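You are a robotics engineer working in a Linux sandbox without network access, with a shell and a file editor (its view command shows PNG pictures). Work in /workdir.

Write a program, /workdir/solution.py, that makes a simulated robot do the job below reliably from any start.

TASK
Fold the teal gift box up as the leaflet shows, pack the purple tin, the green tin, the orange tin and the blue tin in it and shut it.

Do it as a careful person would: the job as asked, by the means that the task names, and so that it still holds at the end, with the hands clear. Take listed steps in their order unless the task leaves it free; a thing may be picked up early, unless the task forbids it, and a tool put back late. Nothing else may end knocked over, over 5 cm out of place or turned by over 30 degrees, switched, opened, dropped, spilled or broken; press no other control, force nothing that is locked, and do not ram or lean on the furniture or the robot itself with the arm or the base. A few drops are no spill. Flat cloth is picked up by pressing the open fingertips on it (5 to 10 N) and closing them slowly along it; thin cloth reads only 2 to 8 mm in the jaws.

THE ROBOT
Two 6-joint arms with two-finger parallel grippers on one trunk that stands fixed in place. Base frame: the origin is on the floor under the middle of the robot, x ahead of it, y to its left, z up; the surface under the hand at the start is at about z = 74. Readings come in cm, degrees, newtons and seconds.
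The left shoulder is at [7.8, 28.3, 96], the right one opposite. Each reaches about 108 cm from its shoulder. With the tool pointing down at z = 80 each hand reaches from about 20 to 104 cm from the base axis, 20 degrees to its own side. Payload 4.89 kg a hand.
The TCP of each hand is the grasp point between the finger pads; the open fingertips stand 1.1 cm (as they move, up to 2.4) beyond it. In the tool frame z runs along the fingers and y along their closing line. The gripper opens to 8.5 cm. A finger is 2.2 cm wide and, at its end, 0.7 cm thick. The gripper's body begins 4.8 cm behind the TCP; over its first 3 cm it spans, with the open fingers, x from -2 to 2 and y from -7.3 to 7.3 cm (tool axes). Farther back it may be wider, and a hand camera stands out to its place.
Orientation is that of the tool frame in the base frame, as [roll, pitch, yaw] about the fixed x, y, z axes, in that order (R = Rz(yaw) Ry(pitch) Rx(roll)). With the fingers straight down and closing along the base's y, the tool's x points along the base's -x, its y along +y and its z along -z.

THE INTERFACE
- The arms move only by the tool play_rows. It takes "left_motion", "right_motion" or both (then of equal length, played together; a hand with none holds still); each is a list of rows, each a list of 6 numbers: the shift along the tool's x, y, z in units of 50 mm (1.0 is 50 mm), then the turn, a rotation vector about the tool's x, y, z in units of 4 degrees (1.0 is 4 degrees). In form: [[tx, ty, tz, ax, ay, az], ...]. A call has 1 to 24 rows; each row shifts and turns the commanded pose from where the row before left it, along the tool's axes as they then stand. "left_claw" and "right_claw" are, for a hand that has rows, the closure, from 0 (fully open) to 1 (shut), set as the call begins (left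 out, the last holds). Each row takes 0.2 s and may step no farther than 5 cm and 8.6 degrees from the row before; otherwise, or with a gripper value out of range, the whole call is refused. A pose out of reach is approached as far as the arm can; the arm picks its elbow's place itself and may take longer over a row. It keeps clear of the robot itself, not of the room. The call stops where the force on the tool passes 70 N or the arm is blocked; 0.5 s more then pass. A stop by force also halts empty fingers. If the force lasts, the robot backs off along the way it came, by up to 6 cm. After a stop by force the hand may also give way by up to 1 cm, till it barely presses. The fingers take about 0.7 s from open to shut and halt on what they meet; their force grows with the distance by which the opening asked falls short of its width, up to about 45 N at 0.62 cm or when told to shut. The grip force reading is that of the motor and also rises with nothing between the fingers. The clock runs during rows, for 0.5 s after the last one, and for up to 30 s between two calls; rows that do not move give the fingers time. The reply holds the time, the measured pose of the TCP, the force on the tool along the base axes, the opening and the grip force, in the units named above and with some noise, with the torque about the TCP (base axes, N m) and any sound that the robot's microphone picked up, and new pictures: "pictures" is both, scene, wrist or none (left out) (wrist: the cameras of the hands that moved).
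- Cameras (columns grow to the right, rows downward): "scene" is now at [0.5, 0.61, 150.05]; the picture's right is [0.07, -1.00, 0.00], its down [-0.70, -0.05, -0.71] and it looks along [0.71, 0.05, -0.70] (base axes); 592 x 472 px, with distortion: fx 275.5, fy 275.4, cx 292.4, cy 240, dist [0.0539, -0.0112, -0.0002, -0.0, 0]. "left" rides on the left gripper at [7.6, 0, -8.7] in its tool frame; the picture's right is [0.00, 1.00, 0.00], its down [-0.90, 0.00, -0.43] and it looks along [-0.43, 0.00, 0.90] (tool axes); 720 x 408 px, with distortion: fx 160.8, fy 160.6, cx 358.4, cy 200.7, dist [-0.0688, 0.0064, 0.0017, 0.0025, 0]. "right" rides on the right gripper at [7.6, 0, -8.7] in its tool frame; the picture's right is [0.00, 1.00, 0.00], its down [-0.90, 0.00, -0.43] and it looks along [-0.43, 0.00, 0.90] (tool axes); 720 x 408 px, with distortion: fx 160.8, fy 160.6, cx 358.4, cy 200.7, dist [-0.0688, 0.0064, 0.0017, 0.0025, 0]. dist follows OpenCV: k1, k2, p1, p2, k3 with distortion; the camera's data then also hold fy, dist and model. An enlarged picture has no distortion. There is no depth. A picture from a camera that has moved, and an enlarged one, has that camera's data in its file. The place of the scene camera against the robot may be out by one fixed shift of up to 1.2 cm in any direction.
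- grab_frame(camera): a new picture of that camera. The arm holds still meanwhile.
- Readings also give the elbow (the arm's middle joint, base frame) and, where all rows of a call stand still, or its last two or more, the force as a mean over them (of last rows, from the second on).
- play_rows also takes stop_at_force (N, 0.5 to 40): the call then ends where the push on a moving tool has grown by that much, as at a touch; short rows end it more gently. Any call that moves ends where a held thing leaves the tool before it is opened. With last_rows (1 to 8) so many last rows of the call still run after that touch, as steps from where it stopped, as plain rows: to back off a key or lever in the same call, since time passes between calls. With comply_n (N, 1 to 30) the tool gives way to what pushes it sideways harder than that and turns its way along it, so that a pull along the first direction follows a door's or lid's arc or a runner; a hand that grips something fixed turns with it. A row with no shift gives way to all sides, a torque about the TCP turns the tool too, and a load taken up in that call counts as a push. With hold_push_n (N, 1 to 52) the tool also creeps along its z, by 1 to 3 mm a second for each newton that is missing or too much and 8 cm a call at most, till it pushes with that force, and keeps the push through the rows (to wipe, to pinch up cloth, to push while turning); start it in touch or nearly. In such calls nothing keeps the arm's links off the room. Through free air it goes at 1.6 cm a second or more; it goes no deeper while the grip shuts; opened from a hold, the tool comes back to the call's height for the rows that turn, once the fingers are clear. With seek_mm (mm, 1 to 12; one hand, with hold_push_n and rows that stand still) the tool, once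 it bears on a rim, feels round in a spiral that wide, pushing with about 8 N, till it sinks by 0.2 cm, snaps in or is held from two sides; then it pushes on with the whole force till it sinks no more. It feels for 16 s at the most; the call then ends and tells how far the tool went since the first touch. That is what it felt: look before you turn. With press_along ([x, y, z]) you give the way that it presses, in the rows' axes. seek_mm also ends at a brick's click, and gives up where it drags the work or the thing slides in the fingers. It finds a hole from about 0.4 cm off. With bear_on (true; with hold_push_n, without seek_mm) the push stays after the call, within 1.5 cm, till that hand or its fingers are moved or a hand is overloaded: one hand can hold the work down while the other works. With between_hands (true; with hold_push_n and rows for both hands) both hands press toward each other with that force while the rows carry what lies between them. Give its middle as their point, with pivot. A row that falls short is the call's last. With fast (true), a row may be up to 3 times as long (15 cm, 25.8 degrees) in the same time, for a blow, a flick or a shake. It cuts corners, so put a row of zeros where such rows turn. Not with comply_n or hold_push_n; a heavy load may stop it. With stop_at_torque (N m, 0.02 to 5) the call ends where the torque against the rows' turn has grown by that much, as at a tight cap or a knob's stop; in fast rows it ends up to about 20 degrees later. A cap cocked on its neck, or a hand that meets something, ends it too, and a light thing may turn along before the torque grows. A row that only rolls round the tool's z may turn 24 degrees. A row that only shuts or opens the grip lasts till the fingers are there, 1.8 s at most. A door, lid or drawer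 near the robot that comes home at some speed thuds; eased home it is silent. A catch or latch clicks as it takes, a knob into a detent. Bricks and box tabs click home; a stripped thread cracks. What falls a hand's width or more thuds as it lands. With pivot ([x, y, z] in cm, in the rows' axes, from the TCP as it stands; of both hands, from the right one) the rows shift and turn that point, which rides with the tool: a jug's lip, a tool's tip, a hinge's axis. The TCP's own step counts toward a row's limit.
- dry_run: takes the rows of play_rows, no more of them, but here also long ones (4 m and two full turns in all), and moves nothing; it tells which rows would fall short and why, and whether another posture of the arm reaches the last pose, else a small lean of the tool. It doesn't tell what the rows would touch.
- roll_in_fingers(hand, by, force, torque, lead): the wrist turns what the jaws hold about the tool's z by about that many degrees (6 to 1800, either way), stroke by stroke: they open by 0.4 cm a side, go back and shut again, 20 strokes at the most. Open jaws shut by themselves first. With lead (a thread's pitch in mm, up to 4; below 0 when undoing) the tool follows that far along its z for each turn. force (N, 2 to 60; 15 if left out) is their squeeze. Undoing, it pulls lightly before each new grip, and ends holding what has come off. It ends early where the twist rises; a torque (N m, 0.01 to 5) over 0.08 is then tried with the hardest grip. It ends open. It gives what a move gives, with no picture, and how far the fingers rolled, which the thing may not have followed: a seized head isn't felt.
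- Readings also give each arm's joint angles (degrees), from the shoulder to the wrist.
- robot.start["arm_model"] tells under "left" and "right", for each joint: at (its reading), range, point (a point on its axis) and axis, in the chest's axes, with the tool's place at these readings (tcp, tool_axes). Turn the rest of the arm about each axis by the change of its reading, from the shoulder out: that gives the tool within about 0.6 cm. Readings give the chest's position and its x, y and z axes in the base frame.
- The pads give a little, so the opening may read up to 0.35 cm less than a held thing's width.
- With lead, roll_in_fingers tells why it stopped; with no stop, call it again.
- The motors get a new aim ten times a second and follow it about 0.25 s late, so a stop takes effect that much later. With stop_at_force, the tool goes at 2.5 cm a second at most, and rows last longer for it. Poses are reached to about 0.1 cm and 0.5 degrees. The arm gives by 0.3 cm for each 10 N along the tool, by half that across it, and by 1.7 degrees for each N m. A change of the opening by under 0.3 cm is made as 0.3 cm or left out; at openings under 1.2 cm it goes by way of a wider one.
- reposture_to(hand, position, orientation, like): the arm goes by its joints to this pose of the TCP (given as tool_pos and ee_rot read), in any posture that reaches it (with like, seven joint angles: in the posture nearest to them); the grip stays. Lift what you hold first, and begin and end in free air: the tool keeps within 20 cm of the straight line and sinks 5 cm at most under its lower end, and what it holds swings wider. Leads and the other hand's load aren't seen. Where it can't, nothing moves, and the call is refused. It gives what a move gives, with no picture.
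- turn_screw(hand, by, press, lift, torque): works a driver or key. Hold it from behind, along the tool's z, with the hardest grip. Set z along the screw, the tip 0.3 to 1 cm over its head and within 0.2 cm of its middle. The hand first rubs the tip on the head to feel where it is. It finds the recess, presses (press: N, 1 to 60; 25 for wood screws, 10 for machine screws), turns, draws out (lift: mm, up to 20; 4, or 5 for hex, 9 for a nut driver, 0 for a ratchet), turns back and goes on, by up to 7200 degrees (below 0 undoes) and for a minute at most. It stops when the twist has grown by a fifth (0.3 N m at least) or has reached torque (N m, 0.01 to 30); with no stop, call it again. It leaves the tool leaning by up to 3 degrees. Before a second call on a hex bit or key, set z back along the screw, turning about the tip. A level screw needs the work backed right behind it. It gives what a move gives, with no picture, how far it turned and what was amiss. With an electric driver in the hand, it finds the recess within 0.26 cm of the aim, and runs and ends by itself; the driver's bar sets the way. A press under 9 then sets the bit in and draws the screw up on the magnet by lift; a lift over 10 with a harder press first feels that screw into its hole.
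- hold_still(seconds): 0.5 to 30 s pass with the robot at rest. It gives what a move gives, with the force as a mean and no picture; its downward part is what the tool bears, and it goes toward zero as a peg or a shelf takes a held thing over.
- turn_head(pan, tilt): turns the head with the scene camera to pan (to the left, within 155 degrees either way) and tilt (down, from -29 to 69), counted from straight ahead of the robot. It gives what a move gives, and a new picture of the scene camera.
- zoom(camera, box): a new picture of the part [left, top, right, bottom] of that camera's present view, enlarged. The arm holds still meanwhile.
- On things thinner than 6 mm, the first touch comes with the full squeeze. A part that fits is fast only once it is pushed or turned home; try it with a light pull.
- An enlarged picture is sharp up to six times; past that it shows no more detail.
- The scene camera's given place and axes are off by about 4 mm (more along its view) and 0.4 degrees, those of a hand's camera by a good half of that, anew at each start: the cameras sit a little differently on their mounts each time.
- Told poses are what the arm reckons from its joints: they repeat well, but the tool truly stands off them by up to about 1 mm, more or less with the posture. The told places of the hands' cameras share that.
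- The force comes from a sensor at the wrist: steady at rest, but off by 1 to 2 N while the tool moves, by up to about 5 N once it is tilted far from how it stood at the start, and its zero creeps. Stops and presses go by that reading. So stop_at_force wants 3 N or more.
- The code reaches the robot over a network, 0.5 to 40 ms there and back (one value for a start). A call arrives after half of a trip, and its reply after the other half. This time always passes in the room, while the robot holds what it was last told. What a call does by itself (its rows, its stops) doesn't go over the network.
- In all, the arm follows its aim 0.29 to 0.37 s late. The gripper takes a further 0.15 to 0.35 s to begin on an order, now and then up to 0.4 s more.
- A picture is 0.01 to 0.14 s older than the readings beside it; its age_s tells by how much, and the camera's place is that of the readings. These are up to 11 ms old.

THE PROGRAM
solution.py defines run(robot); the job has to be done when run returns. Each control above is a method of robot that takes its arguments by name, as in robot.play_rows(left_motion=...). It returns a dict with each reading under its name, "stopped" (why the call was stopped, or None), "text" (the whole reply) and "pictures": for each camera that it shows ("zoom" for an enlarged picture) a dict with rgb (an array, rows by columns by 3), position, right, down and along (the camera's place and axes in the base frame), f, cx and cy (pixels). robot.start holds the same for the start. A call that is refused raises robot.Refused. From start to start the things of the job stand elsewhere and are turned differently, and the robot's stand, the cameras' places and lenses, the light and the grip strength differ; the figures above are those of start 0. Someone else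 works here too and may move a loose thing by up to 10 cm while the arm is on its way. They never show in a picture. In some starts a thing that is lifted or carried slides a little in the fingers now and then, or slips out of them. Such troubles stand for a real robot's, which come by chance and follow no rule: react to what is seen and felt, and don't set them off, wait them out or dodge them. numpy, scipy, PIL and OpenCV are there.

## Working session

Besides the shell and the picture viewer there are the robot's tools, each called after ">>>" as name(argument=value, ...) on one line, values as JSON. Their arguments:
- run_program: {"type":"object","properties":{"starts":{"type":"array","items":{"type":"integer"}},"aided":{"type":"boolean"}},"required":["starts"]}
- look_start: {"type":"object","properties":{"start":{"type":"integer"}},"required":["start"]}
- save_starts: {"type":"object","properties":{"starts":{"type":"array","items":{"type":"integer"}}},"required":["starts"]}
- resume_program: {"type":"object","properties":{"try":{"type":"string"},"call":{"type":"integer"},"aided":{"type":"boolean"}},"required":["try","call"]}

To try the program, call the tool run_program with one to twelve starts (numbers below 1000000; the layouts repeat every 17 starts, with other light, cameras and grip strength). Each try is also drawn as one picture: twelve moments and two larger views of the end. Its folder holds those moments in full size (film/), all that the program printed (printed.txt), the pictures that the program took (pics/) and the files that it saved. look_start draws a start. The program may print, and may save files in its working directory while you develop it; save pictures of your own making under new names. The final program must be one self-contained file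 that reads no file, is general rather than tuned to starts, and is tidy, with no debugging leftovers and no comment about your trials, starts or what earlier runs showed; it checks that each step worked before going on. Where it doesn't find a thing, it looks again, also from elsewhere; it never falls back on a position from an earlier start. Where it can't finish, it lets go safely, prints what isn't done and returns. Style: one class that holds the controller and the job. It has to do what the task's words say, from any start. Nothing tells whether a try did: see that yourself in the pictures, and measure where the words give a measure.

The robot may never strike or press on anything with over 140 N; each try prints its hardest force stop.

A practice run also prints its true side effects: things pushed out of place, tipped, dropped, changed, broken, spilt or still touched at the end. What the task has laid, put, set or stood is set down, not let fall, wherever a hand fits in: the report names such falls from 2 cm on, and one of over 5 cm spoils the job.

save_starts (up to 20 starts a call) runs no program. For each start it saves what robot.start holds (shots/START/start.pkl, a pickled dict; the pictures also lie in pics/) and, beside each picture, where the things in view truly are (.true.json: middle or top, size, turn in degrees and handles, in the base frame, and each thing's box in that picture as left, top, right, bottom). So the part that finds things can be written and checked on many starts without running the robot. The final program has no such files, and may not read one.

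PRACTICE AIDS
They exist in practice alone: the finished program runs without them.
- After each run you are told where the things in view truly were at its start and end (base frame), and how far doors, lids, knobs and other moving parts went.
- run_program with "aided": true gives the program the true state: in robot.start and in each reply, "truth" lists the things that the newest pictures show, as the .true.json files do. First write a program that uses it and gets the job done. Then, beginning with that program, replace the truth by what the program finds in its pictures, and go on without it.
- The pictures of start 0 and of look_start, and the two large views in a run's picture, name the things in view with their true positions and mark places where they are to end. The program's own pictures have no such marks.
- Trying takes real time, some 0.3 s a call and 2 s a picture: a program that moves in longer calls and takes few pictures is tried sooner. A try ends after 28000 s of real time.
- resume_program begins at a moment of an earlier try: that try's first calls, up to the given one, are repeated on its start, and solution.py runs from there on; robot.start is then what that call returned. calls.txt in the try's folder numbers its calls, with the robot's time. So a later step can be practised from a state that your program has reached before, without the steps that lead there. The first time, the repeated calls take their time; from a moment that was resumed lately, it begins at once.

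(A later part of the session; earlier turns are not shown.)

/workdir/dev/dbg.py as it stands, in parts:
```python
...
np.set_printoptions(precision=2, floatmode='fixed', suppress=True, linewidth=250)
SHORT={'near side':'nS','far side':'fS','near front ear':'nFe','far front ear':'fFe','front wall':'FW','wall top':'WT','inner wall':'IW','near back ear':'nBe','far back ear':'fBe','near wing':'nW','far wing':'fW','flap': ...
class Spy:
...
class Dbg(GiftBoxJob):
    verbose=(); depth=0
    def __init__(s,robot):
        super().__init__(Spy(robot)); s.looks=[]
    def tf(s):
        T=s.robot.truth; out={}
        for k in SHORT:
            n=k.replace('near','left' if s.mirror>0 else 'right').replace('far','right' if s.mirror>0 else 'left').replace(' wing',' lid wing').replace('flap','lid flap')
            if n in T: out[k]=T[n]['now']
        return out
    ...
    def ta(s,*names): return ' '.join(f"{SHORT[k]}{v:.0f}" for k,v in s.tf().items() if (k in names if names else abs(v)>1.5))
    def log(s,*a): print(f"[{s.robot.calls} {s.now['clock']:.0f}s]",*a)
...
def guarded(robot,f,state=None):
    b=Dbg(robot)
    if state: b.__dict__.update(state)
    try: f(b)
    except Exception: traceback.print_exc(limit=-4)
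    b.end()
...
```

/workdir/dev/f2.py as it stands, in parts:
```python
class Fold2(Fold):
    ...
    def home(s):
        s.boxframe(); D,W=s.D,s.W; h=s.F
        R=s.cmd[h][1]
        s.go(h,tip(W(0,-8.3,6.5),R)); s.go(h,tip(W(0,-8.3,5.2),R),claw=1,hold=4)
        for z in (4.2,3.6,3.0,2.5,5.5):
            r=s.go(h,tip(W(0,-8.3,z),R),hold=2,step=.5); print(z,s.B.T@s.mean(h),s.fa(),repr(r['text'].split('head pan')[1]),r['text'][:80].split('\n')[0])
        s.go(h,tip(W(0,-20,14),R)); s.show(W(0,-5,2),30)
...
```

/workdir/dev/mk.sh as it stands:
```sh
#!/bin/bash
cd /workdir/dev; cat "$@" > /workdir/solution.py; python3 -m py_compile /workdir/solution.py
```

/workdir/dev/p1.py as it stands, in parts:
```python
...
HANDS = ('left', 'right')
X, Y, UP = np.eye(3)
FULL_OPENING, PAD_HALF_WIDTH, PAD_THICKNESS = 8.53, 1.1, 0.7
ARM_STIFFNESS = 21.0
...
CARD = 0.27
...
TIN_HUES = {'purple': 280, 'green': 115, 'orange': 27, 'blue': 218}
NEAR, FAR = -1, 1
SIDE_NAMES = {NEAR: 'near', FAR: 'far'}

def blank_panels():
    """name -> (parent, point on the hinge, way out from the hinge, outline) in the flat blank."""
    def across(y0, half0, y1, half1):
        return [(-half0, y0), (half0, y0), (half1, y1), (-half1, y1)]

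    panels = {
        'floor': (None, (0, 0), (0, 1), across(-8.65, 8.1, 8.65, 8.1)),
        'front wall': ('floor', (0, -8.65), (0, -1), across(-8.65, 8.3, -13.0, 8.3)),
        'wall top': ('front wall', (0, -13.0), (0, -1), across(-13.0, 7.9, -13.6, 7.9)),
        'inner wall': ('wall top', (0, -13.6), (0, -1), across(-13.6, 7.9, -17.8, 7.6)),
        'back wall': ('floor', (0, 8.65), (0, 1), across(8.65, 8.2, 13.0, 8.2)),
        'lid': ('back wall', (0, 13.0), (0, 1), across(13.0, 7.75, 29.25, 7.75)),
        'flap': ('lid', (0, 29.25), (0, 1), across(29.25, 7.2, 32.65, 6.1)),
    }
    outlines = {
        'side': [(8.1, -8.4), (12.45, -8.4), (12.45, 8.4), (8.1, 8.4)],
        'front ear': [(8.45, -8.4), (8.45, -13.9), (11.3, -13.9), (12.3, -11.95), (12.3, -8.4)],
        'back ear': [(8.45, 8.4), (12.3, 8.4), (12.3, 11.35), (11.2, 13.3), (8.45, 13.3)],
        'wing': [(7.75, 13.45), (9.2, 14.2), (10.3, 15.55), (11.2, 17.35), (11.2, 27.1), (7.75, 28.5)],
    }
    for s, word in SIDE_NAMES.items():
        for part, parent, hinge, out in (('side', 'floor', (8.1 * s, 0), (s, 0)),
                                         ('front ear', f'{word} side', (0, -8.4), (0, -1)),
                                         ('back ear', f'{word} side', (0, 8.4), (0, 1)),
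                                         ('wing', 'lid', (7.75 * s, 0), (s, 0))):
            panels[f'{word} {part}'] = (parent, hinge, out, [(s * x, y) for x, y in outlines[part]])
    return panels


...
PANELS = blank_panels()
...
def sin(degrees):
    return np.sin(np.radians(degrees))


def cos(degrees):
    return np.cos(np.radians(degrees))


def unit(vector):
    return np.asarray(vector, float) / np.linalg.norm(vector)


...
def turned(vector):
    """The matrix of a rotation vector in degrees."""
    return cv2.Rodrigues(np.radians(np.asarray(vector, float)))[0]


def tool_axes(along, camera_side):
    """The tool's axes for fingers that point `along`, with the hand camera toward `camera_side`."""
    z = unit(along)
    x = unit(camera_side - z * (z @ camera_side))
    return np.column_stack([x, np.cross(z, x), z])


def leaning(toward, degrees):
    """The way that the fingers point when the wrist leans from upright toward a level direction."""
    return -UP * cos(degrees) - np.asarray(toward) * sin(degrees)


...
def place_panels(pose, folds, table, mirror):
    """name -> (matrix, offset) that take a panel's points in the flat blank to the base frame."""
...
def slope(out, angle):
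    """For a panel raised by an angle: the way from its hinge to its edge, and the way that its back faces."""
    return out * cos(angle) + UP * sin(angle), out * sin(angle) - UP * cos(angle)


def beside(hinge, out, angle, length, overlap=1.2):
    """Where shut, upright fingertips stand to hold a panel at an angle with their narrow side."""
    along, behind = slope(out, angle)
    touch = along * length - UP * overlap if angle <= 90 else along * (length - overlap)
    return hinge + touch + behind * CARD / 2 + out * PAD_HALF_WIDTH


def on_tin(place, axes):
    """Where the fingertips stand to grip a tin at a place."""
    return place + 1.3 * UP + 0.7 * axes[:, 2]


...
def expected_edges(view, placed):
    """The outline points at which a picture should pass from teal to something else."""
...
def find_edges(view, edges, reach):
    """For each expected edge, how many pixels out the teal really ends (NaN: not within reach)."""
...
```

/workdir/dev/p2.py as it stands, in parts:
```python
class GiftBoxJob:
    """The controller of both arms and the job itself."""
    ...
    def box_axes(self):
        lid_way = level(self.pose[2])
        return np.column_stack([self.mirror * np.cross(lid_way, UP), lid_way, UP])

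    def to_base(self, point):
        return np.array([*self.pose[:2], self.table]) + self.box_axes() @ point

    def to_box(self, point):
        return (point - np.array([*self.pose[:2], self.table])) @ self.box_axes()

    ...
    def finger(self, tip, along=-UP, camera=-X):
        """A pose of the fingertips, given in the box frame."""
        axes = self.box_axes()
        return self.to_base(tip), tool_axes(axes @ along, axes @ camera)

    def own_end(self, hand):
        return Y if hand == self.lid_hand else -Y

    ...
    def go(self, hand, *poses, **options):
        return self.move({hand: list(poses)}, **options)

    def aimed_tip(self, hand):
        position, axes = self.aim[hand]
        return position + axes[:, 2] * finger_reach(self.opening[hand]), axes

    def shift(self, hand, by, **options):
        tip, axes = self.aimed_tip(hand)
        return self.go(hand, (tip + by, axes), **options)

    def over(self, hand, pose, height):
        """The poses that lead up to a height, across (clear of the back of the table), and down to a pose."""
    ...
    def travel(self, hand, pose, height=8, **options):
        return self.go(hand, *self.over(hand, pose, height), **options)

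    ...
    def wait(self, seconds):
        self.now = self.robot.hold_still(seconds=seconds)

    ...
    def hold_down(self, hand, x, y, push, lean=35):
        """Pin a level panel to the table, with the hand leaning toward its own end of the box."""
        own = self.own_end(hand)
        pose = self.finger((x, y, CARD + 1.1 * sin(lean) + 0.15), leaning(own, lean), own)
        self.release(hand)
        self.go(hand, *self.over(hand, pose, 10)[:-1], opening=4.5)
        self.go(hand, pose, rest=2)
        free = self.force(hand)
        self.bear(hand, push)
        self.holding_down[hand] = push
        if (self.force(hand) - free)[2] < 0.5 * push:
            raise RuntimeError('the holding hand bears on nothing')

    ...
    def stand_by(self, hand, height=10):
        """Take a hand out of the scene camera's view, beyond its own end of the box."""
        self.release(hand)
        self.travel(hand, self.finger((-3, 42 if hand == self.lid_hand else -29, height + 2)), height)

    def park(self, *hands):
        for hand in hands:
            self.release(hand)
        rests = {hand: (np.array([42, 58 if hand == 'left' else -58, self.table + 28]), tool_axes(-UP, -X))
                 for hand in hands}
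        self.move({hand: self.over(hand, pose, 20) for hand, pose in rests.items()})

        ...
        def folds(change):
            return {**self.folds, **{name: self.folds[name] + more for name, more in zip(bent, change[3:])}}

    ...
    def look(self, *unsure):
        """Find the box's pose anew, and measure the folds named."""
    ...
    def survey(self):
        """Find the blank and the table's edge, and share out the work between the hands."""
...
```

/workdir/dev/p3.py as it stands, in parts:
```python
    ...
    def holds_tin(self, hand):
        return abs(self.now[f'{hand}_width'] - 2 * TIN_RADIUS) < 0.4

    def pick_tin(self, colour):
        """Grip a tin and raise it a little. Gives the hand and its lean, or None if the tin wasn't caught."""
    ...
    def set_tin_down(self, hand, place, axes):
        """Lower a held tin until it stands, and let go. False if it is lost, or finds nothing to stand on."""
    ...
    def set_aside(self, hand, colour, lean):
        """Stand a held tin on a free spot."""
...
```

>>> run_program(starts=[15,16,7], aided=true)

```text
start 15: the program ran to its end; ended at 35 s after 16 calls; force stops 0; side effects: none; picture: runs/051_start15/film.png
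truly, at the start (base frame, cm): teal gift box middle [71.6, -4.7, 74.1], turned 37.0 degrees; purple tin middle [64.9, -29.1, 75.1], turned 61.0 degrees; teal gift box inside top [71.5, -4.5, 74.3], turned 37.0 degrees; green tin middle [91.0, 31.1, 75.1], turned 63.0 degrees; orange tin middle [85.3, -32.2, 75.1], turned -41.0 degrees; blue tin middle [74.8, 23.5, 75.1], turned 157.0 degrees; teal gift box right lid wing middle [66.3, 18.1, 74.1], turned to 0.0 degrees (shut 90.0, open 0.0); teal gift box lid flap middle [53.1, 20.1, 74.1], turned to 0.0 degrees (shut 90.0, open 0.0); teal gift box left front ear middle [69.9, -19.7, 74.1], turned to -0.0 degrees (shut 90.0, open 0.0); teal gift box lid middle [58.9, 12.3, 74.1], turned to -0.0 degrees (shut 90.0, open 0.0); teal gift box right back ear middle [73.4, 10.1, 74.1], turned to 0.0 degrees (shut 90.0, open 0.0); teal gift box left side middle [63.3, -10.9, 74.1], turned to 0.0 degrees (shut 90.0, open 0.0); teal gift box inner wall middle [81.0, -17.3, 74.1], turned to 0.0 degrees (shut 90.0, open 0.0); teal gift box wall top middle [79.5, -15.4, 74.1], turned to -0.0 degrees (shut 90.0, open 0.0); teal gift box back wall middle [65.1, 4.0, 74.1], turned to -0.0 degrees (shut 90.0, open 0.0); teal gift box front wall middle [78.1, -13.4, 74.1], turned to -0.0 degrees (shut 90.0, open 0.0)
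truly, at the end (base frame, cm): teal gift box middle [71.6, -4.7, 74.1], turned 37.0 degrees; purple tin middle [64.9, -29.1, 75.1], turned 61.0 degrees; teal gift box inside top [71.5, -4.5, 74.3], turned 37.0 degrees; green tin middle [91.0, 31.1, 75.1], turned 63.0 degrees; orange tin middle [85.3, -32.2, 75.1], turned -41.0 degrees; blue tin middle [74.8, 23.5, 75.1], turned 157.0 degrees
truly, parts that move: teal gift box right lid wing turns from 90 (shut) to 0 (open) degrees: 0 at the start, 0 to 0 on the way, 0 at the end; teal gift box lid flap turns from 90 (shut) to 0 (open) degrees: 0 at the start, 0 to 0 on the way, 0 at the end; teal gift box left front ear turns from 90 (shut) to 0 (open) degrees: -0 at the start, -0 to -0 on the way, 0 at the end; teal gift box lid turns from 90 (shut) to 0 (open) degrees: -0 at the start, -0 to -0 on the way, -0 at the end; teal gift box right back ear turns from 90 (shut) to 0 (open) degrees: 0 at the start, 0 to 0 on the way, 0 at the end; teal gift box left side turns from 90 (shut) to 0 (open) degrees: 0 at the start, 0 to 0 on the way, 0 at the end; teal gift box inner wall turns from 90 (shut) to 0 (open) degrees: 0 at the start, 0 to 0 on the way, -0 at the end; teal gift box wall top turns from 90 (shut) to 0 (open) degrees: -0 at the start, -0 to -0 on the way, -0 at the end
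[0 0s] >> survey
[16 34s] table 74.03000359448464 edge -0.7500000000000001 55.824606035125576 pose [ 71.57  -4.71 126.63] err [-0.03 -0.01 -0.37] fix [ 0.70  0.33 -1.08 -0.07  0.55  0.10] mirror 1
[16 34s] >> clear_the_way
Traceback (most recent call last):
  File "solution.py", line 956, in f
    b.step('clear_the_way'); b.log({k:(v[:2],v[:2]-b.robot.truth[k+' tin']['centre'][:2]) for k,v in b.tins.items()})
    ~~~~~~^^^^^^^^^^^^^^^^^
  File "solution.py", line 940, in step
    s.log('>>',name,*a); r=getattr(s,name)(*a,**k); s.save(); return r
                           ~~~~~~~~~~~~~~~^^^^^^^^
  File "solution.py", line 842, in clear_the_way
    hindering = [colour for colour in TIN_HUES if self.in_the_way(self.look_for_tin(colour))]
                                                                  ~~~~~~~~~~~~~~~~~^^^^^^^^
  File "solution.py", line 721, in look_for_tin
    middle += self.edge[0] * (21 - self.depth(middle))
                                   ~~~~~~~~~~^^^^^^^^
TypeError: 'int' object is not callable
[16 34s] end

start 16: the program ran to its end; ended at 35 s after 16 calls; force stops 0; side effects: none; picture: runs/051_start16/film.png
truly, at the start (base frame, cm): teal gift box middle [72.5, 7.2, 74.1], turned 86.0 degrees; purple tin middle [65.1, -11.7, 75.1], turned 47.0 degrees; teal gift box inside top [72.4, 7.2, 74.3], turned 86.0 degrees; green tin middle [89.9, 27.4, 75.1], turned 61.0 degrees; orange tin middle [57.3, -17.6, 75.1], turned 119.0 degrees; blue tin middle [104.9, 23.8, 75.1], turned 132.0 degrees; teal gift box right back ear middle [62.6, 18.3, 74.1], turned to 0.0 degrees (shut 90.0, open 0.0); teal gift box right lid wing middle [51.9, 18.2, 74.1], turned to 0.0 degrees (shut 90.0, open 0.0); teal gift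 box left side middle [71.7, -3.1, 74.1], turned to 0.0 degrees (shut 90.0, open 0.0); teal gift box right side middle [73.3, 17.5, 74.1], turned to 0.0 degrees (shut 90.0, open 0.0); teal gift box left back ear middle [61.0, -2.2, 74.1], turned to 0.0 degrees (shut 90.0, open 0.0); teal gift box left front ear middle [82.7, -3.9, 74.1], turned to -0.0 degrees (shut 90.0, open 0.0); teal gift box back wall middle [61.7, 8.0, 74.1], turned to -0.0 degrees (shut 90.0, open 0.0); teal gift box lid middle [51.5, 8.9, 74.1], turned to -0.0 degrees (shut 90.0, open 0.0); teal gift box left lid wing middle [50.5, -0.5, 74.1], turned to 0.0 degrees (shut 90.0, open 0.0); teal gift box right front ear middle [84.3, 16.6, 74.1], turned to -0.0 degrees (shut 90.0, open 0.0)
truly, at the end (base frame, cm): teal gift box middle [72.5, 7.2, 74.1], turned 86.0 degrees; purple tin middle [65.1, -11.7, 75.1], turned 47.0 degrees; teal gift box inside top [72.4, 7.2, 74.3], turned 86.0 degrees; green tin middle [89.9, 27.4, 75.1], turned 61.0 degrees; orange tin middle [57.3, -17.6, 75.1], turned 119.0 degrees; blue tin middle [104.9, 23.8, 75.1], turned 132.0 degrees
truly, parts that move: teal gift box right back ear turns from 90 (shut) to 0 (open) degrees: 0 at the start, 0 to 0 on the way, 0 at the end; teal gift box right lid wing turns from 90 (shut) to 0 (open) degrees: 0 at the start, 0 to 0 on the way, 0 at the end; teal gift box left side turns from 90 (shut) to 0 (open) degrees: 0 at the start, 0 to 0 on the way, 0 at the end; teal gift box right side turns from 90 (shut) to 0 (open) degrees: 0 at the start, 0 to 0 on the way, 0 at the end; teal gift box left back ear turns from 90 (shut) to 0 (open) degrees: 0 at the start, 0 to 0 on the way, 0 at the end; teal gift box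 left front ear turns from 90 (shut) to 0 (open) degrees: -0 at the start, -0 to -0 on the way, 0 at the end; teal gift box back wall turns from 90 (shut) to 0 (open) degrees: -0 at the start, -0 to -0 on the way, 0 at the end; teal gift box lid turns from 90 (shut) to 0 (open) degrees: -0 at the start, -0 to -0 on the way, -0 at the end
[0 0s] >> survey
[16 34s] table 74.06000718896381 edge -45.0 25.86148294025324 pose [ 72.49   7.31 175.49] err [-0.01  0.11 -0.51] fix [ 0.09  0.40  0.26  0.62 -0.20  0.01] mirror -1
[16 34s] >> clear_the_way
Traceback (most recent call last):
  File "solution.py", line 956, in f
    b.step('clear_the_way'); b.log({k:(v[:2],v[:2]-b.robot.truth[k+' tin']['centre'][:2]) for k,v in b.tins.items()})
    ~~~~~~^^^^^^^^^^^^^^^^^
  File "solution.py", line 940, in step
    s.log('>>',name,*a); r=getattr(s,name)(*a,**k); s.save(); return r
                           ~~~~~~~~~~~~~~~^^^^^^^^
  File "solution.py", line 842, in clear_the_way
    hindering = [colour for colour in TIN_HUES if self.in_the_way(self.look_for_tin(colour))]
                                                                  ~~~~~~~~~~~~~~~~~^^^^^^^^
  File "solution.py", line 721, in look_for_tin
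    middle += self.edge[0] * (21 - self.depth(middle))
                                   ~~~~~~~~~~^^^^^^^^
TypeError: 'int' object is not callable
[16 34s] end

start 7: the program ran to its end; ended at 36 s after 16 calls; force stops 0; side effects: none; picture: runs/051_start7/film.png
truly, at the start (base frame, cm): teal gift box middle [73.6, 7.1, 74.1], turned -48.0 degrees; purple tin middle [68.8, -32.4, 75.1], turned -25.0 degrees; teal gift box inside top [73.7, 7.2, 74.3], turned -48.0 degrees; green tin middle [74.9, 33.3, 75.1], turned -111.0 degrees; orange tin middle [73.7, -17.5, 75.1], turned 115.0 degrees; blue tin middle [87.8, 41.2, 75.1], turned -176.0 degrees; teal gift box left back ear middle [74.8, 22.0, 74.1], turned to 0.0 degrees (shut 90.0, open 0.0); teal gift box left side middle [66.8, 14.8, 74.1], turned to 0.0 degrees (shut 90.0, open 0.0); teal gift box right front ear middle [72.2, -7.9, 74.1], turned to -0.0 degrees (shut 90.0, open 0.0); teal gift box left lid wing middle [83.4, 28.4, 74.1], turned to 0.0 degrees (shut 90.0, open 0.0); teal gift box inner wall middle [61.9, -3.4, 74.1], turned to 0.0 degrees (shut 90.0, open 0.0); teal gift box left front ear middle [58.5, 7.5, 74.1], turned to -0.0 degrees (shut 90.0, open 0.0); teal gift box wall top middle [63.7, -1.7, 74.1], turned to -0.0 degrees (shut 90.0, open 0.0); teal gift box front wall middle [65.5, -0.1, 74.1], turned to -0.0 degrees (shut 90.0, open 0.0); teal gift box back wall middle [81.7, 14.3, 74.1], turned to -0.0 degrees (shut 90.0, open 0.0); teal gift box lid middle [89.4, 21.2, 74.1], turned to 0.0 degrees (shut 90.0, open 0.0)
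truly, at the end (base frame, cm): teal gift box middle [73.6, 7.1, 74.1], turned -48.0 degrees; purple tin middle [68.8, -32.4, 75.1], turned -25.0 degrees; teal gift box inside top [73.7, 7.2, 74.3], turned -48.0 degrees; green tin middle [74.9, 33.3, 75.1], turned -111.0 degrees; orange tin middle [73.7, -17.5, 75.1], turned 115.0 degrees; blue tin middle [87.8, 41.2, 75.1], turned -176.0 degrees
truly, parts that move: teal gift box left back ear turns from 90 (shut) to 0 (open) degrees: 0 at the start, 0 to 0 on the way, 0 at the end; teal gift box left side turns from 90 (shut) to 0 (open) degrees: 0 at the start, 0 to 0 on the way, 0 at the end; teal gift box right front ear turns from 90 (shut) to 0 (open) degrees: -0 at the start, -0 to -0 on the way, 0 at the end; teal gift box left lid wing turns from 90 (shut) to 0 (open) degrees: 0 at the start, 0 to 0 on the way, 0 at the end; teal gift box inner wall turns from 90 (shut) to 0 (open) degrees: 0 at the start, 0 to 0 on the way, -0 at the end; teal gift box left front ear turns from 90 (shut) to 0 (open) degrees: -0 at the start, -0 to -0 on the way, -0 at the end; teal gift box wall top turns from 90 (shut) to 0 (open) degrees: -0 at the start, -0 to -0 on the way, -0 at the end; teal gift box front wall turns from 90 (shut) to 0 (open) degrees: -0 at the start, -0 to -0 on the way, -0 at the end
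[0 0s] >> survey
[16 35s] table 74.00000359448464 edge 0.0 55.70276517300725 pose [73.61  7.23 41.59] err [ 0.01  0.13 -0.41] fix [-0.54  0.23 -0.24  0.29 -0.46 -0.10] mirror 1
[16 35s] >> clear_the_way
Traceback (most recent call last):
  File "solution.py", line 956, in f
    b.step('clear_the_way'); b.log({k:(v[:2],v[:2]-b.robot.truth[k+' tin']['centre'][:2]) for k,v in b.tins.items()})
    ~~~~~~^^^^^^^^^^^^^^^^^
  File "solution.py", line 940, in step
    s.log('>>',name,*a); r=getattr(s,name)(*a,**k); s.save(); return r
                           ~~~~~~~~~~~~~~~^^^^^^^^
  File "solution.py", line 842, in clear_the_way
    hindering = [colour for colour in TIN_HUES if self.in_the_way(self.look_for_tin(colour))]
                                                                  ~~~~~~~~~~~~~~~~~^^^^^^^^
  File "solution.py", line 721, in look_for_tin
    middle += self.edge[0] * (21 - self.depth(middle))
                                   ~~~~~~~~~~^^^^^^^^
TypeError: 'int' object is not callable
[16 35s] end
```

```bash
cd /workdir/dev; sed -i 's/verbose=(); depth=0/verbose=()/' dbg.py
cat > p4.py <<'E'

    # ---------------------------------------------------------------- folding

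    def crack(self, hand, hinge, out, length, push, arc=40):
        """Lever a flat panel off the table by its cut edge. Gives the hinge as felt, or None if it slips off."""
        camera = self.own_end(hand) if out[0] else -X
        down = 7

        def pad(radius, z):
            return self.finger(hinge + out * (radius + PAD_THICKNESS) + UP * (z - CARD / 2), -UP, camera)

        self.travel(hand, pad(length + 1, 0.6), 7, opening=0, rest=2)
        free = self.force(hand)
        self.go(hand, pad(length + 1, -down / ARM_STIFFNESS), pad(length - 0.3, -down / ARM_STIFFNESS), step=0.6, rest=2)
        for _ in range(6):
            force = self.force(hand) - free
            if force @ out > push - 2 and force[2] > down / 2:
                break
            more = out * np.clip((push - force @ out) / 18, -0.3, 0.6) + UP * np.clip((down - force[2]) / 21, -0.3, 0.4)
            self.shift(hand, -self.box_axes() @ more, rest=2)
        felt = (self.to_box(self.tip(hand)) - hinge) @ out - PAD_THICKNESS - length + 0.15
        start, axes = self.aimed_tip(hand)
        start[2] = self.tip(hand)[2]
        swing = [slope(out, angle)[0] * (length - 0.1 * min(1, angle / 20)) - out * length
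                 for angle in np.linspace(0, arc, 5)]
        self.go(hand, *[(start + self.box_axes() @ by, axes) for by in swing], rest=2)
        if (self.force(hand) - free) @ out > 4:
            return hinge + out * felt
        self.shift(hand, self.box_axes() @ (out * 3 + UP))
        return None

    def get_under(self, hand, hinge, out, length, camera, scoop):
        """Bring the fingers' narrow side under the edge of a panel that stands a little off the table."""
        def edge_on(radius, z):
            return self.finger(hinge + out * (radius + PAD_HALF_WIDTH) + UP * (z - CARD / 2), -UP, camera)

        if self.tip(hand)[2] > self.table + 6:
            self.travel(hand, edge_on(length + 1, 2.2), 7, opening=0)
        else:
            self.go(hand, (edge_on(length + 1, 2.2)[0], self.aim[hand][1]), edge_on(length + 1, 2.2))
        self.go(hand, *[edge_on(length + more, 0.15) for more in (0.5, -0.3, -0.9)], edge_on(length - scoop, 0.65))

    def fold_over(self, hand, name, at, top, seconds, firm=0, push=21):
        """Lift a panel off the table and bend it so far over that it springs back to where it belongs."""
        _, hinge, out, outline = PANELS[name]
        length = ((np.array(outline) - hinge) @ out).max()
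        hinge, out = np.array([*hinge, CARD / 2]) + at * Y, np.array([*out, 0.0])
        if self.folds[name] < 12:
            hinge = self.crack(hand, hinge, out, length, push)
            if hinge is None:
                return
        camera = -X if out[0] else self.own_end(hand)

        def holding(angle):
            return self.finger(beside(hinge, out, angle, length), -UP, camera)

        if name.endswith('side'):
            hinge = hinge - 2 * Y
        self.get_under(hand, hinge, out, length, camera, 1.0)
        self.go(hand, *map(holding, np.linspace(45, top, 9)), rest=2)
        free = self.free[hand]
        while firm and top < 160 and np.linalg.norm(self.force(hand) - free) < firm:
            top += 4
            self.go(hand, holding(top), rest=2)
        if seconds:
            self.wait(seconds)
        self.go(hand, *map(holding, np.linspace(top, 55, 6)))
        self.shift(hand, self.box_axes() @ (out * 0.5 + UP * 4))
        self.folds[name] = top * (0.57 if seconds else 0.5)

    def fold_ear(self, hand, name, top, lean):
        """Sweep an ear round its upright hinge, with the fingertips low and leading."""
        side, _, out, outline = PANELS[name]
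        outward, onward = np.sign(outline[0][0]) * X, np.array([*out, 0.0])
        hinge = outward * (8.1 + 1.2 * cos(self.folds[side]) / sin(self.folds[side])) + onward * 8.4 + UP * 1.2

        def behind_ear(angle, gap=0.0, up=0.0):
            along, behind = onward * cos(angle) - outward * sin(angle), outward * cos(angle) + onward * sin(angle)
            axes = tool_axes(leaning(behind, lean), -X)
            half = PAD_HALF_WIDTH * abs(behind @ axes[:, 0]) + 1.25 * abs(behind @ axes[:, 1])
            return self.finger(hinge + along * 4 + behind * (half + CARD / 2 + gap) + UP * up, axes[:, 2])

        self.travel(hand, behind_ear(-5, 1.2), 7, opening=0)
        self.go(hand, *map(behind_ear, np.linspace(-5, top, 15)), rest=2)
        self.wait(3)
        self.go(hand, *map(behind_ear, np.linspace(top, 65, 7)), behind_ear(65, up=5))
        self.folds[name] = top * 0.55

    def fold_until(self, hand, name, least, fold, *arguments, **options):
        """Make a fold, and again if a look shows that it stands at less than it should."""
        for _ in range(5):
            fold(hand, name, *arguments, **options)
            self.stand_by(hand)
            self.look(name)
            if self.folds[name] >= least:
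                return
        raise RuntimeError(f"the {name} doesn't stay folded")

    def fold_sides(self):
        self.hold_down(self.lid_hand, 0, 4.5, 40)
        self.stand_by(self.front_hand)
        self.look()
        for word in ('far', 'near'):
            self.fold_until(self.front_hand, f'{word} side', 72, self.fold_over, -0.5, 140, 8, firm=10.5, push=19)

    def fold_front_ears(self):
        for word in ('far', 'near'):
            self.fold_until(self.front_hand, f'{word} front ear', 65, self.fold_ear, 165, 13)

    def raise_front(self):
        """Lift the front wall by the inner wall's edge, and curl the inner wall over the ears."""
        hand, out = self.front_hand, -Y
        crease = self.crack(hand, np.array([0, -13.0, CARD / 2]), out, 4.8, 19, arc=42)
        if crease is None:
            return False
        hinge = crease - out * 4.35

        def holding(wall, bend, overlap):
            top = hinge + 4.35 * slope(out, wall)[0] + 0.6 * slope(out, wall + 0.6 * bend)[0]
            return self.finger(beside(top, out, wall + bend, 4.2, overlap), -UP, out)

        self.get_under(hand, hinge, out, 9.15, out, 1.15)
        for stage in ([(5, 42, 2), (15, 42, 2.3), (30, 40, 2.3), (45, 35, 2.3), (60, 28, 2.2)],
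                      [(75, 20, 2), (88, 15, 1.8), (90, 30, 1.6), (90, 50, 1.4), (90, 70, 1.3)]):
            self.go(hand, *[holding(*step) for step in stage], step=0.8, rest=2)
        return True

    def tuck_front(self):
        """Press the wall top flat, roll the inner wall in between the jaws, and press its tabs home."""
        hand = self.front_hand
        for y, z in ((-7.9, 5.6), (-8.1, 5.0), (-8.2, 4.5), (-8.2, 3.7), (-8.2, 3.0)):
            self.go(hand, self.finger((0, y, z), -UP, -Y), step=0.5, rest=2)
        self.wait(3)
        self.go(hand, self.finger((0, -8.1, 4.85), -UP, -Y), step=0.6, rest=2)
        self.go(hand, self.finger((0, -7.7, 4.85)), rest=2)
        for opening, inner, z in ((2.0, -6.6, 4.85), (3.6, -5.8, 4.85), (5.2, -4.9, 4.85), (4.6, -5.0, 3.9), (3.9, -5.25, 3.05),
                                  (3.2, -5.7, 2.35), (2.45, -6.4, 1.85), (1.7, -7.15, 1.5), (0.6, -8.05, 1.5)):
            self.go(hand, self.finger((0, inner - opening / 2, z)), opening=opening, step=0.4, rest=3)
        self.go(hand, self.finger((0, -8.35, 1.5)), opening=4, rest=3)
        self.go(hand, self.finger((0, -8.3, 5.6)))
        self.go(hand, self.finger((0, -8.3, 5.4)), opening=0, rest=4)
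        for z in (4.2, 3.6, 3.0, 5.5):
            self.go(hand, self.finger((0, -8.3, z)), step=0.5, rest=2)

    def fold_front(self):
        for _ in range(4):
            if self.raise_front():
                break
            self.stand_by(self.front_hand)
            self.look()
        self.tuck_front()
        self.folds.update(dict.fromkeys(('front wall', 'wall top', 'inner wall', 'near side', 'far side',
                                         'near front ear', 'far front ear'), 90.0))
        if self.heard.count('click') < 2:
            raise RuntimeError("the inner wall's tabs didn't click home")

    def fold_back_ears(self):
        self.stand_by(self.lid_hand)
        self.hold_down(self.front_hand, 0, -1, 25)
        self.look()
        for word in ('near', 'far'):
            self.fold_until(self.lid_hand, f'{word} back ear', 70, self.fold_ear, 155, 7)

    def crease_lid(self):
        """Crease the lid's wings and flap while the table still backs them. The flap is left springy."""
        self.hold_down(self.front_hand, 0, 17.5, 40, lean=30)
        self.look()
        for word in ('far', 'near'):
            self.fold_until(self.lid_hand, f'{word} wing', 88, self.fold_over, 23, 176, 8)
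        self.fold_until(self.lid_hand, 'flap', 35, self.fold_over, 0, 100, 0)

    def raise_lid(self):
        """Pinch the near wing and swing the back wall upright, with the lid on it."""
        hand = self.lid_hand
        up_wing = slope(-X, self.folds['near wing'])[0]
        back = Y * cos(50) + up_wing * sin(50)

        def pinch(angle, away=0):
            swing = turned(X * angle)
            tip = swing @ (np.array([-7.75, 13.85, 0]) + up_wing * 1.5 + back * away) + (0, 8.65, CARD / 2)
            return self.finger(tip, swing @ -back, swing @ Y)

        self.travel(hand, pinch(0, 7), 7, opening=3.4)
        self.go(hand, pinch(0), rest=2)
        self.go(hand, pinch(0), opening=0, rest=4)
        self.go(hand, *map(pinch, range(8, 89, 8)), rest=5)
        self.go(hand, *map(pinch, (80, 72, 64, 56, 48, 42)))
        self.go(hand, pinch(42), opening=3.4, rest=3)
        self.go(hand, pinch(42, 7))
        self.folds['back wall'] = 31.0

    def fold_back_wall(self):
        self.hold_down(self.front_hand, 2, 0, 30)
        self.look()
        self.raise_lid()
        self.park(*HANDS)
        self.look('back wall')

    # ---------------------------------------------------------------- packing and shutting

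    def pack_tin(self, colour):
        for _ in range(8):
            held = self.pick_tin(colour)
            if not held:
                continue
            hand, lean = held
            if lean > 15:
                self.set_aside(hand, colour, lean)
                continue
            taken = list(self.packed.values())
            x, y = max((slot for slot in SLOTS if slot not in taken), key=lambda slot: slot[1] * self.own_end(hand)[1] + slot[0] / 2)
            side = unit([-1, -np.sign(x * y), 0])
            place, axes = self.finger((x, y, CARD), leaning(side, lean), side)
            start = self.to_box(self.tip(hand))
            if start[1] > 4:
                path = self.over(hand, (self.to_base((x, np.clip(start[1], 12, 23), 16.5)), axes), 16.5)
                path += [(self.to_base((x, 10, 7.5)), axes), (on_tin(place, axes) + 5.5 * UP, axes)]
            else:
                path = self.over(hand, (on_tin(place, axes) + 5.5 * UP, axes), 6.4)
            done = self.go(hand, *path, carrying=True, step=3) and self.holds_tin(hand) and self.set_tin_down(hand, place, axes)
            self.park(hand)
            if done:
                self.packed[colour] = x, y
                self.tins[colour] = place
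                return
        raise RuntimeError(f"the {colour} tin can't be packed")

    def pack_tins(self):
        for colour in TIN_HUES:
            self.look()
            self.pack_tin(colour)

    def shut_lid(self):
        """Swing the lid over from behind, while the other hand's finger turns the flap in behind the front wall."""
        hand, guide = self.lid_hand, self.front_hand

        def on_wall(lean, sink):
            along, under = slope(Y, lean - 90)
            return self.finger(np.array([2, -8.785, 4.62 - sink]) - 0.1 * under, along, -Y)

        def behind_lid(height, angle, radius, lean):
            along, behind = slope(Y, angle)
            half = slope(Y, -lean)[0] * PAD_HALF_WIDTH
            touch = np.array([-2, 8.65, height + CARD / 2]) + along * radius + behind * CARD / 2
            return self.finger(touch + half * np.sign(half @ behind), leaning(Y, lean), Y)

        def on_lid(angle):
            return behind_lid(4.35, angle, 10 + (angle - 105) * 0.015, 35)

        self.travel(guide, on_wall(35, -0.5), 11, opening=0)
        self.go(guide, on_wall(35, 0.7), rest=2)
        rest = self.folds['back wall']
        self.travel(hand, behind_lid(0, rest - 10, 27, 55), 18, opening=0)
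        self.go(hand, behind_lid(0, 15, 22, 55), behind_lid(0, 19, 13.5, 55))
        self.go(hand, *[behind_lid(0, *step) for step in
                        ((31, 13, 55), (45, 13, 52), (60, 13.2, 48), (70, 13.4, 40), (80, 13.6, 35), (90, 13.8, 35), (100, 14, 35))],
                step=3, rest=2)
        self.go(hand, *map(on_lid, (115, 125, 135, 145, 152, 158)), step=3, rest=2)
        self.go(guide, *[on_wall(lean, 0.8) for lean in (28, 21, 14, 7, 0)], rest=2)
        self.go(hand, *map(on_lid, (163, 168, 173)), step=0.3, rest=2)
        self.go(guide, *[on_wall(lean, 0.8) for lean in (7, 14, 21, 28)], on_wall(35, -7))
        self.go(hand, *map(on_lid, (177, 180, 183, 186)), step=0.3, rest=4)
        self.go(hand, on_lid(178), on_lid(140))
        self.folds.update({'back wall': 88.0, 'lid': 93.0, 'flap': 86.0})
        self.park(*HANDS)
        self.look('lid')
E
python3 - <<'E'
s=open('p1.py').read()
if 'SLOTS' not in s:
    s=s.replace("NEAR, FAR = -1, 1\n","SLOTS = [(x, y) for x in (-3.2, 3.2) for y in (-3.0, 3.4)]\nNEAR, FAR = -1, 1\n")
    open('p1.py','w').write(s)
s=open('p4.py').read()
s=s.replace('''        if self.folds[name] < 12:
            hinge = self.crack''','''        free = self.force(hand)
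        if self.folds[name] < 12:
            hinge = self.crack''').replace("        free = self.free[hand]\n","")
open('p4.py','w').write(s)
E
cat >> dbg.py <<'E'
def _crack(s,*a,**k):
    r=GiftBoxJob.crack(s,*a,**k); s.log('crack','FAIL' if r is None else f"felt {(r-a[1])@a[2]:.2f}",'F',s.force(a[0])); return r
Dbg.crack=_crack
def _wait(s,t):
    GiftBoxJob.wait(s,t); h=[h for h in HANDS if h not in s.holding_down][0]; s.log('held',t,'F',s.force(h),s.ta())
Dbg.wait=_wait
STEPS=['survey','clear_the_way','slide_blank','fold_sides','fold_front_ears','fold_front','fold_back_ears','crease_lid','fold_back_wall','pack_tins','shut_lid']
E
cat > r.py <<'E'
def run(robot):
    def f(b):
        b.verbose=('tuck_front',)
        for n in STEPS: b.step(n)
    guarded(robot,f)
E
sed -i "s/s.log('>>',name,\*a); r=/r=/; s/s.save(); return r/s.save(); s.log('<<',name); return r/" dbg.py
./mk.sh p1.py p2.py p3.py p4.py dbg.py r.py
```

```text
(no output)
```

>>> run_program(starts=[15,16], aided=true)

```text
start 15: the program ran to its end; ended at 260 s after 126 calls; force stops 0; side effects: none; picture: runs/052_start15/film.png
truly, at the start (base frame, cm): teal gift box middle [71.6, -4.7, 74.1], turned 37.0 degrees; purple tin middle [64.9, -29.1, 75.1], turned 61.0 degrees; teal gift box inside top [71.5, -4.5, 74.3], turned 37.0 degrees; green tin middle [91.0, 31.1, 75.1], turned 63.0 degrees; orange tin middle [85.3, -32.2, 75.1], turned -41.0 degrees; blue tin middle [74.8, 23.5, 75.1], turned 157.0 degrees; teal gift box right lid wing middle [66.3, 18.1, 74.1], turned to 0.0 degrees (shut 90.0, open 0.0); teal gift box lid flap middle [53.1, 20.1, 74.1], turned to 0.0 degrees (shut 90.0, open 0.0); teal gift box left front ear middle [69.9, -19.7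, 74.1], turned to -0.0 degrees (shut 90.0, open 0.0); teal gift box lid middle [58.9, 12.3, 74.1], turned to -0.0 degrees (shut 90.0, open 0.0); teal gift box right back ear middle [73.4, 10.1, 74.1], turned to 0.0 degrees (shut 90.0, open 0.0); teal gift box left side middle [63.3, -10.9, 74.1], turned to 0.0 degrees (shut 90.0, open 0.0); teal gift box inner wall middle [81.0, -17.3, 74.1], turned to 0.0 degrees (shut 90.0, open 0.0); teal gift box wall top middle [79.5, -15.4, 74.1], turned to -0.0 degrees (shut 90.0, open 0.0); teal gift box back wall middle [65.1, 4.0, 74.1], turned to -0.0 degrees (shut 90.0, open 0.0); teal gift box front wall middle [78.1, -13.4, 74.1], turned to -0.0 degrees (shut 90.0, open 0.0)
truly, at the end (base frame, cm): teal gift box middle [71.1, -6.9, 74.2], turned 3.0 degrees; purple tin middle [66.0, -32.9, 75.1], turned 57.0 degrees; teal gift box inside top [71.1, -6.8, 74.3], turned 3.0 degrees; green tin middle [91.0, 31.1, 75.1], turned 63.0 degrees; orange tin middle [85.3, -32.2, 75.1], turned -41.0 degrees; blue tin middle [82.2, 32.9, 75.1], turned 165.0 degrees
truly, parts that move: teal gift box right lid wing turns from 90 (shut) to 0 (open) degrees: 0 at the start, 0 to 0.6 on the way, 0.6 at the end; teal gift box lid flap turns from 90 (shut) to 0 (open) degrees: 0 at the start, 0 to 0.4 on the way, 0.4 at the end; teal gift box left front ear turns from 90 (shut) to 0 (open) degrees: -0 at the start, -0 to -0 on the way, 0 at the end; teal gift box lid turns from 90 (shut) to 0 (open) degrees: -0 at the start, -0 to -0 on the way, 0 at the end; teal gift box right back ear turns from 90 (shut) to 0 (open) degrees: 0 at the start, 0 to 0.1 on the way, 0.1 at the end; teal gift box left side turns from 90 (shut)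 to 0 (open) degrees: 0 at the start, 0 to 0.1 on the way, 0.1 at the end; teal gift box inner wall turns from 90 (shut) to 0 (open) degrees: 0 at the start, 0 to 0 on the way, -0 at the end; teal gift box wall top turns from 90 (shut) to 0 (open) degrees: -0 at the start, -0 to -0 on the way, -0 at the end
[16 34s] << survey
[30 45s] pick purple [ 65.03 -29.27] ('right', 15) 4.59
[44 67s] pick blue [74.75 23.73] ('left', 15) 4.56
[54 79s] << clear_the_way
[60 96s] look [72.02 -6.68 99.76] err[ 0.02  0.02 -0.24] s0.97 
[66 112s] look [71.56 -6.91 95.05] err[ 0.06 -0.01  0.05] s0.97 
[72 126s] look [71.48 -6.93 94.39] err[ 0.08 -0.03  0.39] s0.97 
[78 141s] look [71.40 -6.95 93.82] err[-0.00 -0.05 -0.18] s0.97 
[84 156s] look [71.34 -6.96 93.61] err[ 0.04  0.04 -0.39] s0.97 
[90 171s] look [71.33 -6.96 93.58] err[ 0.03  0.04 -0.42] s0.98 
[96 186s] look [71.29 -6.96 93.38] err[-0.01  0.04  0.38] s0.97 
[102 201s] look [71.25 -6.96 93.36] err[0.05 0.04 0.36] s0.97 
[108 216s] look [71.22 -6.96 93.17] err[0.02 0.04 0.17] s0.97 
[114 230s] look [71.21 -6.96 93.17] err[0.01 0.04 0.17] s0.97 
[120 245s] look [71.18 -6.94 93.18] err[ 0.08 -0.04  0.18] s0.97 
[126 260s] look [71.17 -6.95 93.15] err[ 0.07 -0.05  0.15] s0.97 
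Traceback (most recent call last):
  File "solution.py", line 1213, in guarded
    try: f(b)
         ~^^^
  File "solution.py", line 1229, in f
    for n in STEPS: b.step(n)
                    ~~~~~~^^^
  File "solution.py", line 1207, in step
    r=getattr(s,name)(*a,**k); s.save(); s.log('<<',name); return r
  File "solution.py", line 886, in slide_blank
    raise RuntimeError("the blank doesn't slide to its working place")
RuntimeError: the blank doesn't slide to its working place
[126 260s] end

start 16: the program ran to its end; ended at 289 s after 137 calls; force stops 1, the hardest at 70 N; side effects: wj box is still touched; wj box left front ear is still touched; wj box left side is still touched; picture: runs/052_start16/film.png
truly, at the start (base frame, cm): teal gift box middle [72.5, 7.2, 74.1], turned 86.0 degrees; purple tin middle [65.1, -11.7, 75.1], turned 47.0 degrees; teal gift box inside top [72.4, 7.2, 74.3], turned 86.0 degrees; green tin middle [89.9, 27.4, 75.1], turned 61.0 degrees; orange tin middle [57.3, -17.6, 75.1], turned 119.0 degrees; blue tin middle [104.9, 23.8, 75.1], turned 132.0 degrees; teal gift box right back ear middle [62.6, 18.3, 74.1], turned to 0.0 degrees (shut 90.0, open 0.0); teal gift box right lid wing middle [51.9, 18.2, 74.1], turned to 0.0 degrees (shut 90.0, open 0.0); teal gift box left side middle [71.7, -3.1, 74.1], turned to 0.0 degrees (shut 90.0, open 0.0); teal gift box right side middle [73.3, 17.5, 74.1], turned to 0.0 degrees (shut 90.0, open 0.0); teal gift box left back ear middle [61.0, -2.2, 74.1], turned to 0.0 degrees (shut 90.0, open 0.0); teal gift box left front ear middle [82.7, -3.9, 74.1], turned to -0.0 degrees (shut 90.0, open 0.0); teal gift box back wall middle [61.7, 8.0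, 74.1], turned to -0.0 degrees (shut 90.0, open 0.0); teal gift box lid middle [51.5, 8.9, 74.1], turned to -0.0 degrees (shut 90.0, open 0.0); teal gift box left lid wing middle [50.5, -0.5, 74.1], turned to 0.0 degrees (shut 90.0, open 0.0); teal gift box right front ear middle [84.3, 16.6, 74.1], turned to -0.0 degrees (shut 90.0, open 0.0)
truly, at the end (base frame, cm): teal gift box middle [60.4, 7.0, 74.1], turned 157.0 degrees; purple tin middle [47.2, -29.9, 75.1], turned 36.0 degrees; teal gift box inside top [60.4, 6.8, 74.3], turned 157.0 degrees; green tin middle [89.9, 27.4, 75.1], turned 61.0 degrees; orange tin middle [38.9, -26.9, 75.1], turned 119.0 degrees; blue tin middle [104.9, 23.8, 75.1], turned 132.0 degrees; teal gift box left front ear middle [71.1, 13.6, 76.8], turned to -44.0 degrees (shut 90.0, open 0.0); teal gift box left side middle [66.2, 4.6, 75.2], turned to 150.6 degrees (shut 90.0, open 0.0); teal gift box back wall middle [56.2, -3.0, 74.2], turned to 0.6 degrees (shut 90.0, open 0.0); teal gift box front wall middle [64.6, 17.0, 74.2], turned to 0.8 degrees (shut 90.0, open 0.0); teal gift box left back ear middle [63.2, -4.9, 76.8], turned to -50.6 degrees (shut 90.0, open 0.0); teal gift box wall top middle [65.6, 19.3, 74.2], turned to 0.7 degrees (shut 90.0, open 0.0); teal gift box inner wall middle [66.6, 21.5, 74.3], turned to 0.6 degrees (shut 90.0, open 0.0); teal gift box right side middle [52.7, 10.3, 76.3], turned to 84.2 degrees (shut 90.0, open 0.0); teal gift box right back ear middle [48.3, 0.4, 76.3], turned to -4.9 degrees (shut 90.0, open 0.0); teal gift box right front ear middle [56.8, 20.5, 76.3], turned to -5.0 degrees (shut 90.0, open 0.0)
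truly, parts that move: teal gift box right back ear turns from 90 (shut) to 0 (open) degrees: 0 at the start, -16.8 to 0.6 on the way, -4.9 at the end; teal gift box right lid wing turns from 90 (shut) to 0 (open) degrees: 0 at the start, 0 to 0.5 on the way, 0.4 at the end; teal gift box left side turns from 90 (shut) to 0 (open) degrees: 0 at the start, 0 to 153.9 on the way, 150.6 at the end; teal gift box right side turns from 90 (shut) to 0 (open) degrees: 0 at the start, 0 to 141.9 on the way, 84.2 at the end; teal gift box left back ear turns from 90 (shut) to 0 (open) degrees: 0 at the start, -56.5 to 0.3 on the way, -50.6 at the end; teal gift box left front ear turns from 90 (shut) to 0 (open) degrees: -0 at the start, -56.6 to 0.1 on the way, -44 at the end; teal gift box back wall turns from 90 (shut) to 0 (open) degrees: -0 at the start, -0 to 0.7 on the way, 0.6 at the end; teal gift box lid turns from 90 (shut) to 0 (open) degrees: -0 at the start, -0.7 to -0 on the way, -0.4 at the end
[16 34s] << survey
[30 46s] pick purple [ 65.12 -11.45] ('right', 15) 4.6
[44 69s] pick orange [ 57.04 -17.20] ('right', 15) 4.6
[54 82s] << clear_the_way
[63 103s] look [ 66.97   6.77 214.63] err[-0.03  0.07 -0.37] s0.94 
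[69 120s] look [ 65.45   6.52 220.60] err[-0.05  0.12 -0.40] s0.97 
[75 136s] look [ 64.92   6.54 222.49] err[-0.08  0.04  0.49] s0.98 
[81 153s] look [ 64.66   6.58 223.20] err[-0.04  0.08  0.20] s0.98 
[87 169s] look [ 64.61   6.61 223.36] err[0.01 0.11 0.36] s0.98 
[87 169s] << slide_blank
[92 183s] look [ 64.63   6.63 223.38] err[-0.07  0.03  0.38] s0.72 
[97 194s] crack felt -0.16 F [ 9.57 -0.45  2.51]
[106 217s] held 8 F [ 2.31  0.75 10.96] fS144 fFe-22 fBe-22
[110 223s] look [ 64.55   6.80 223.89] err[-0.05  0.10 -0.11] s0.77 fS129/86 fFe0/-9 fBe0/-8
[114 233s] crack felt -0.29 F [-9.65 -1.14  1.66]
[121 253s] held 8 F [-4.19  1.06  8.36] nS142 fS86 nFe-17 fFe-9 nBe-17 fBe-8
[125 259s] look [ 64.83   6.51 222.93] err[-0.07  0.11 -0.07] s0.76 nS83/84 fS129/86 nFe0/-5 fFe0/-9 nBe0/-5 fBe0/-8
[125 259s] << fold_sides
[128 270s] held 3 F [-0.22  0.65 -0.22] nS84 fS138 nFe-5 fFe-9 nBe-5 fBe-11
[133 275s] look [ 62.12   7.00 237.12] err[ 0.02 -0.00  0.12] s0.69 nS82/84 fS121/141 nFe0/-5 fFe3/-14 nBe0/-5 fBe0/-15
[136 287s] held 3 F [-0.38  0.34 -0.34] nS84 fS154 nFe-5 fFe-57 nBe-5 fBe-56
   STOP 137 stopped in row 7 (left hand): the force on the tool passed its limit a
Traceback (most recent call last):
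  File "solution.py", line 973, in fold_ear
    self.go(hand, *map(behind_ear, np.linspace(top, 65, 7)), behind_ear(65, up=5))
    ~~~~~~~^^^^^^^^^^^^^^^^^^^^^^^^^^^^^^^^^^^^^^^^^^^^^^^^^^^^^^^^^^^^^^^^^^^^^^^
  File "solution.py", line 520, in go
    return self.move({hand: list(poses)}, **options)
           ~~~~~~~~~^^^^^^^^^^^^^^^^^^^^^^^^^^^^^^^^
  File "solution.py", line 1198, in move
    r=super().move(paths,**k)
  File "solution.py", line 505, in move
    raise RuntimeError(stopped or 'a pose is out of reach')
RuntimeError: stopped in row 7 (left hand): the force on the tool passed its limit at 70 N (the readings are from after the stop); the commanded pose is now the measured one
[137 288s] end nS84 fS151 nFe-5 fFe-44 nBe-5 fBe-51
```

```bash
cd /workdir/dev; cat > lk.py <<'E'
import pickle,sys,glob
exec(open('/workdir/dev/p1.py').read())
def loads(run): return pickle.load(open(glob.glob(f'/workdir/runs/{run}/**/looks.pkl',recursive=True)[0],'rb'))
def draw(L,folds=None,pose=None):
    v=L['view']; im=v['rgb'].copy()
    P=place_panels(L['pose'] if pose is None else pose,folds or {**L['folds'],**L['tf']},L['table'],L['mirror'])
    e=expected_edges(v,P); o=find_edges(v,e,.22)
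    for p,k in zip(e['pixels'],o): cv2.circle(im,tuple(int(round(x)) for x in p),1,(255,255,0) if np.isfinite(k) else (255,0,0),-1)
    return im
if __name__=='__main__':
    ims=[]
    for a in sys.argv[1:]:
        run,calls=a.split(':'); Ls={L['call']:L for L in loads(run)}
        ims+=[draw(Ls[int(c)]) for c in calls.split(',')]
    h=min(i.shape[0] for i in ims); w=min(i.shape[1] for i in ims); print(h,w)
    ims=[i[int(h*.12):int(h*.9),:w] for i in ims]
    while len(ims)%2 and len(ims)>1: ims.append(ims[0]*0)
    cv2.imwrite('/workdir/pics/a.png',(np.vstack([np.hstack(ims[i:i+2]) for i in range(0,len(ims),2)]) if len(ims)>1 else ims[0])[...,::-1])
E
python3 lk.py 052_start16:110,125
```

```text
476 592
```

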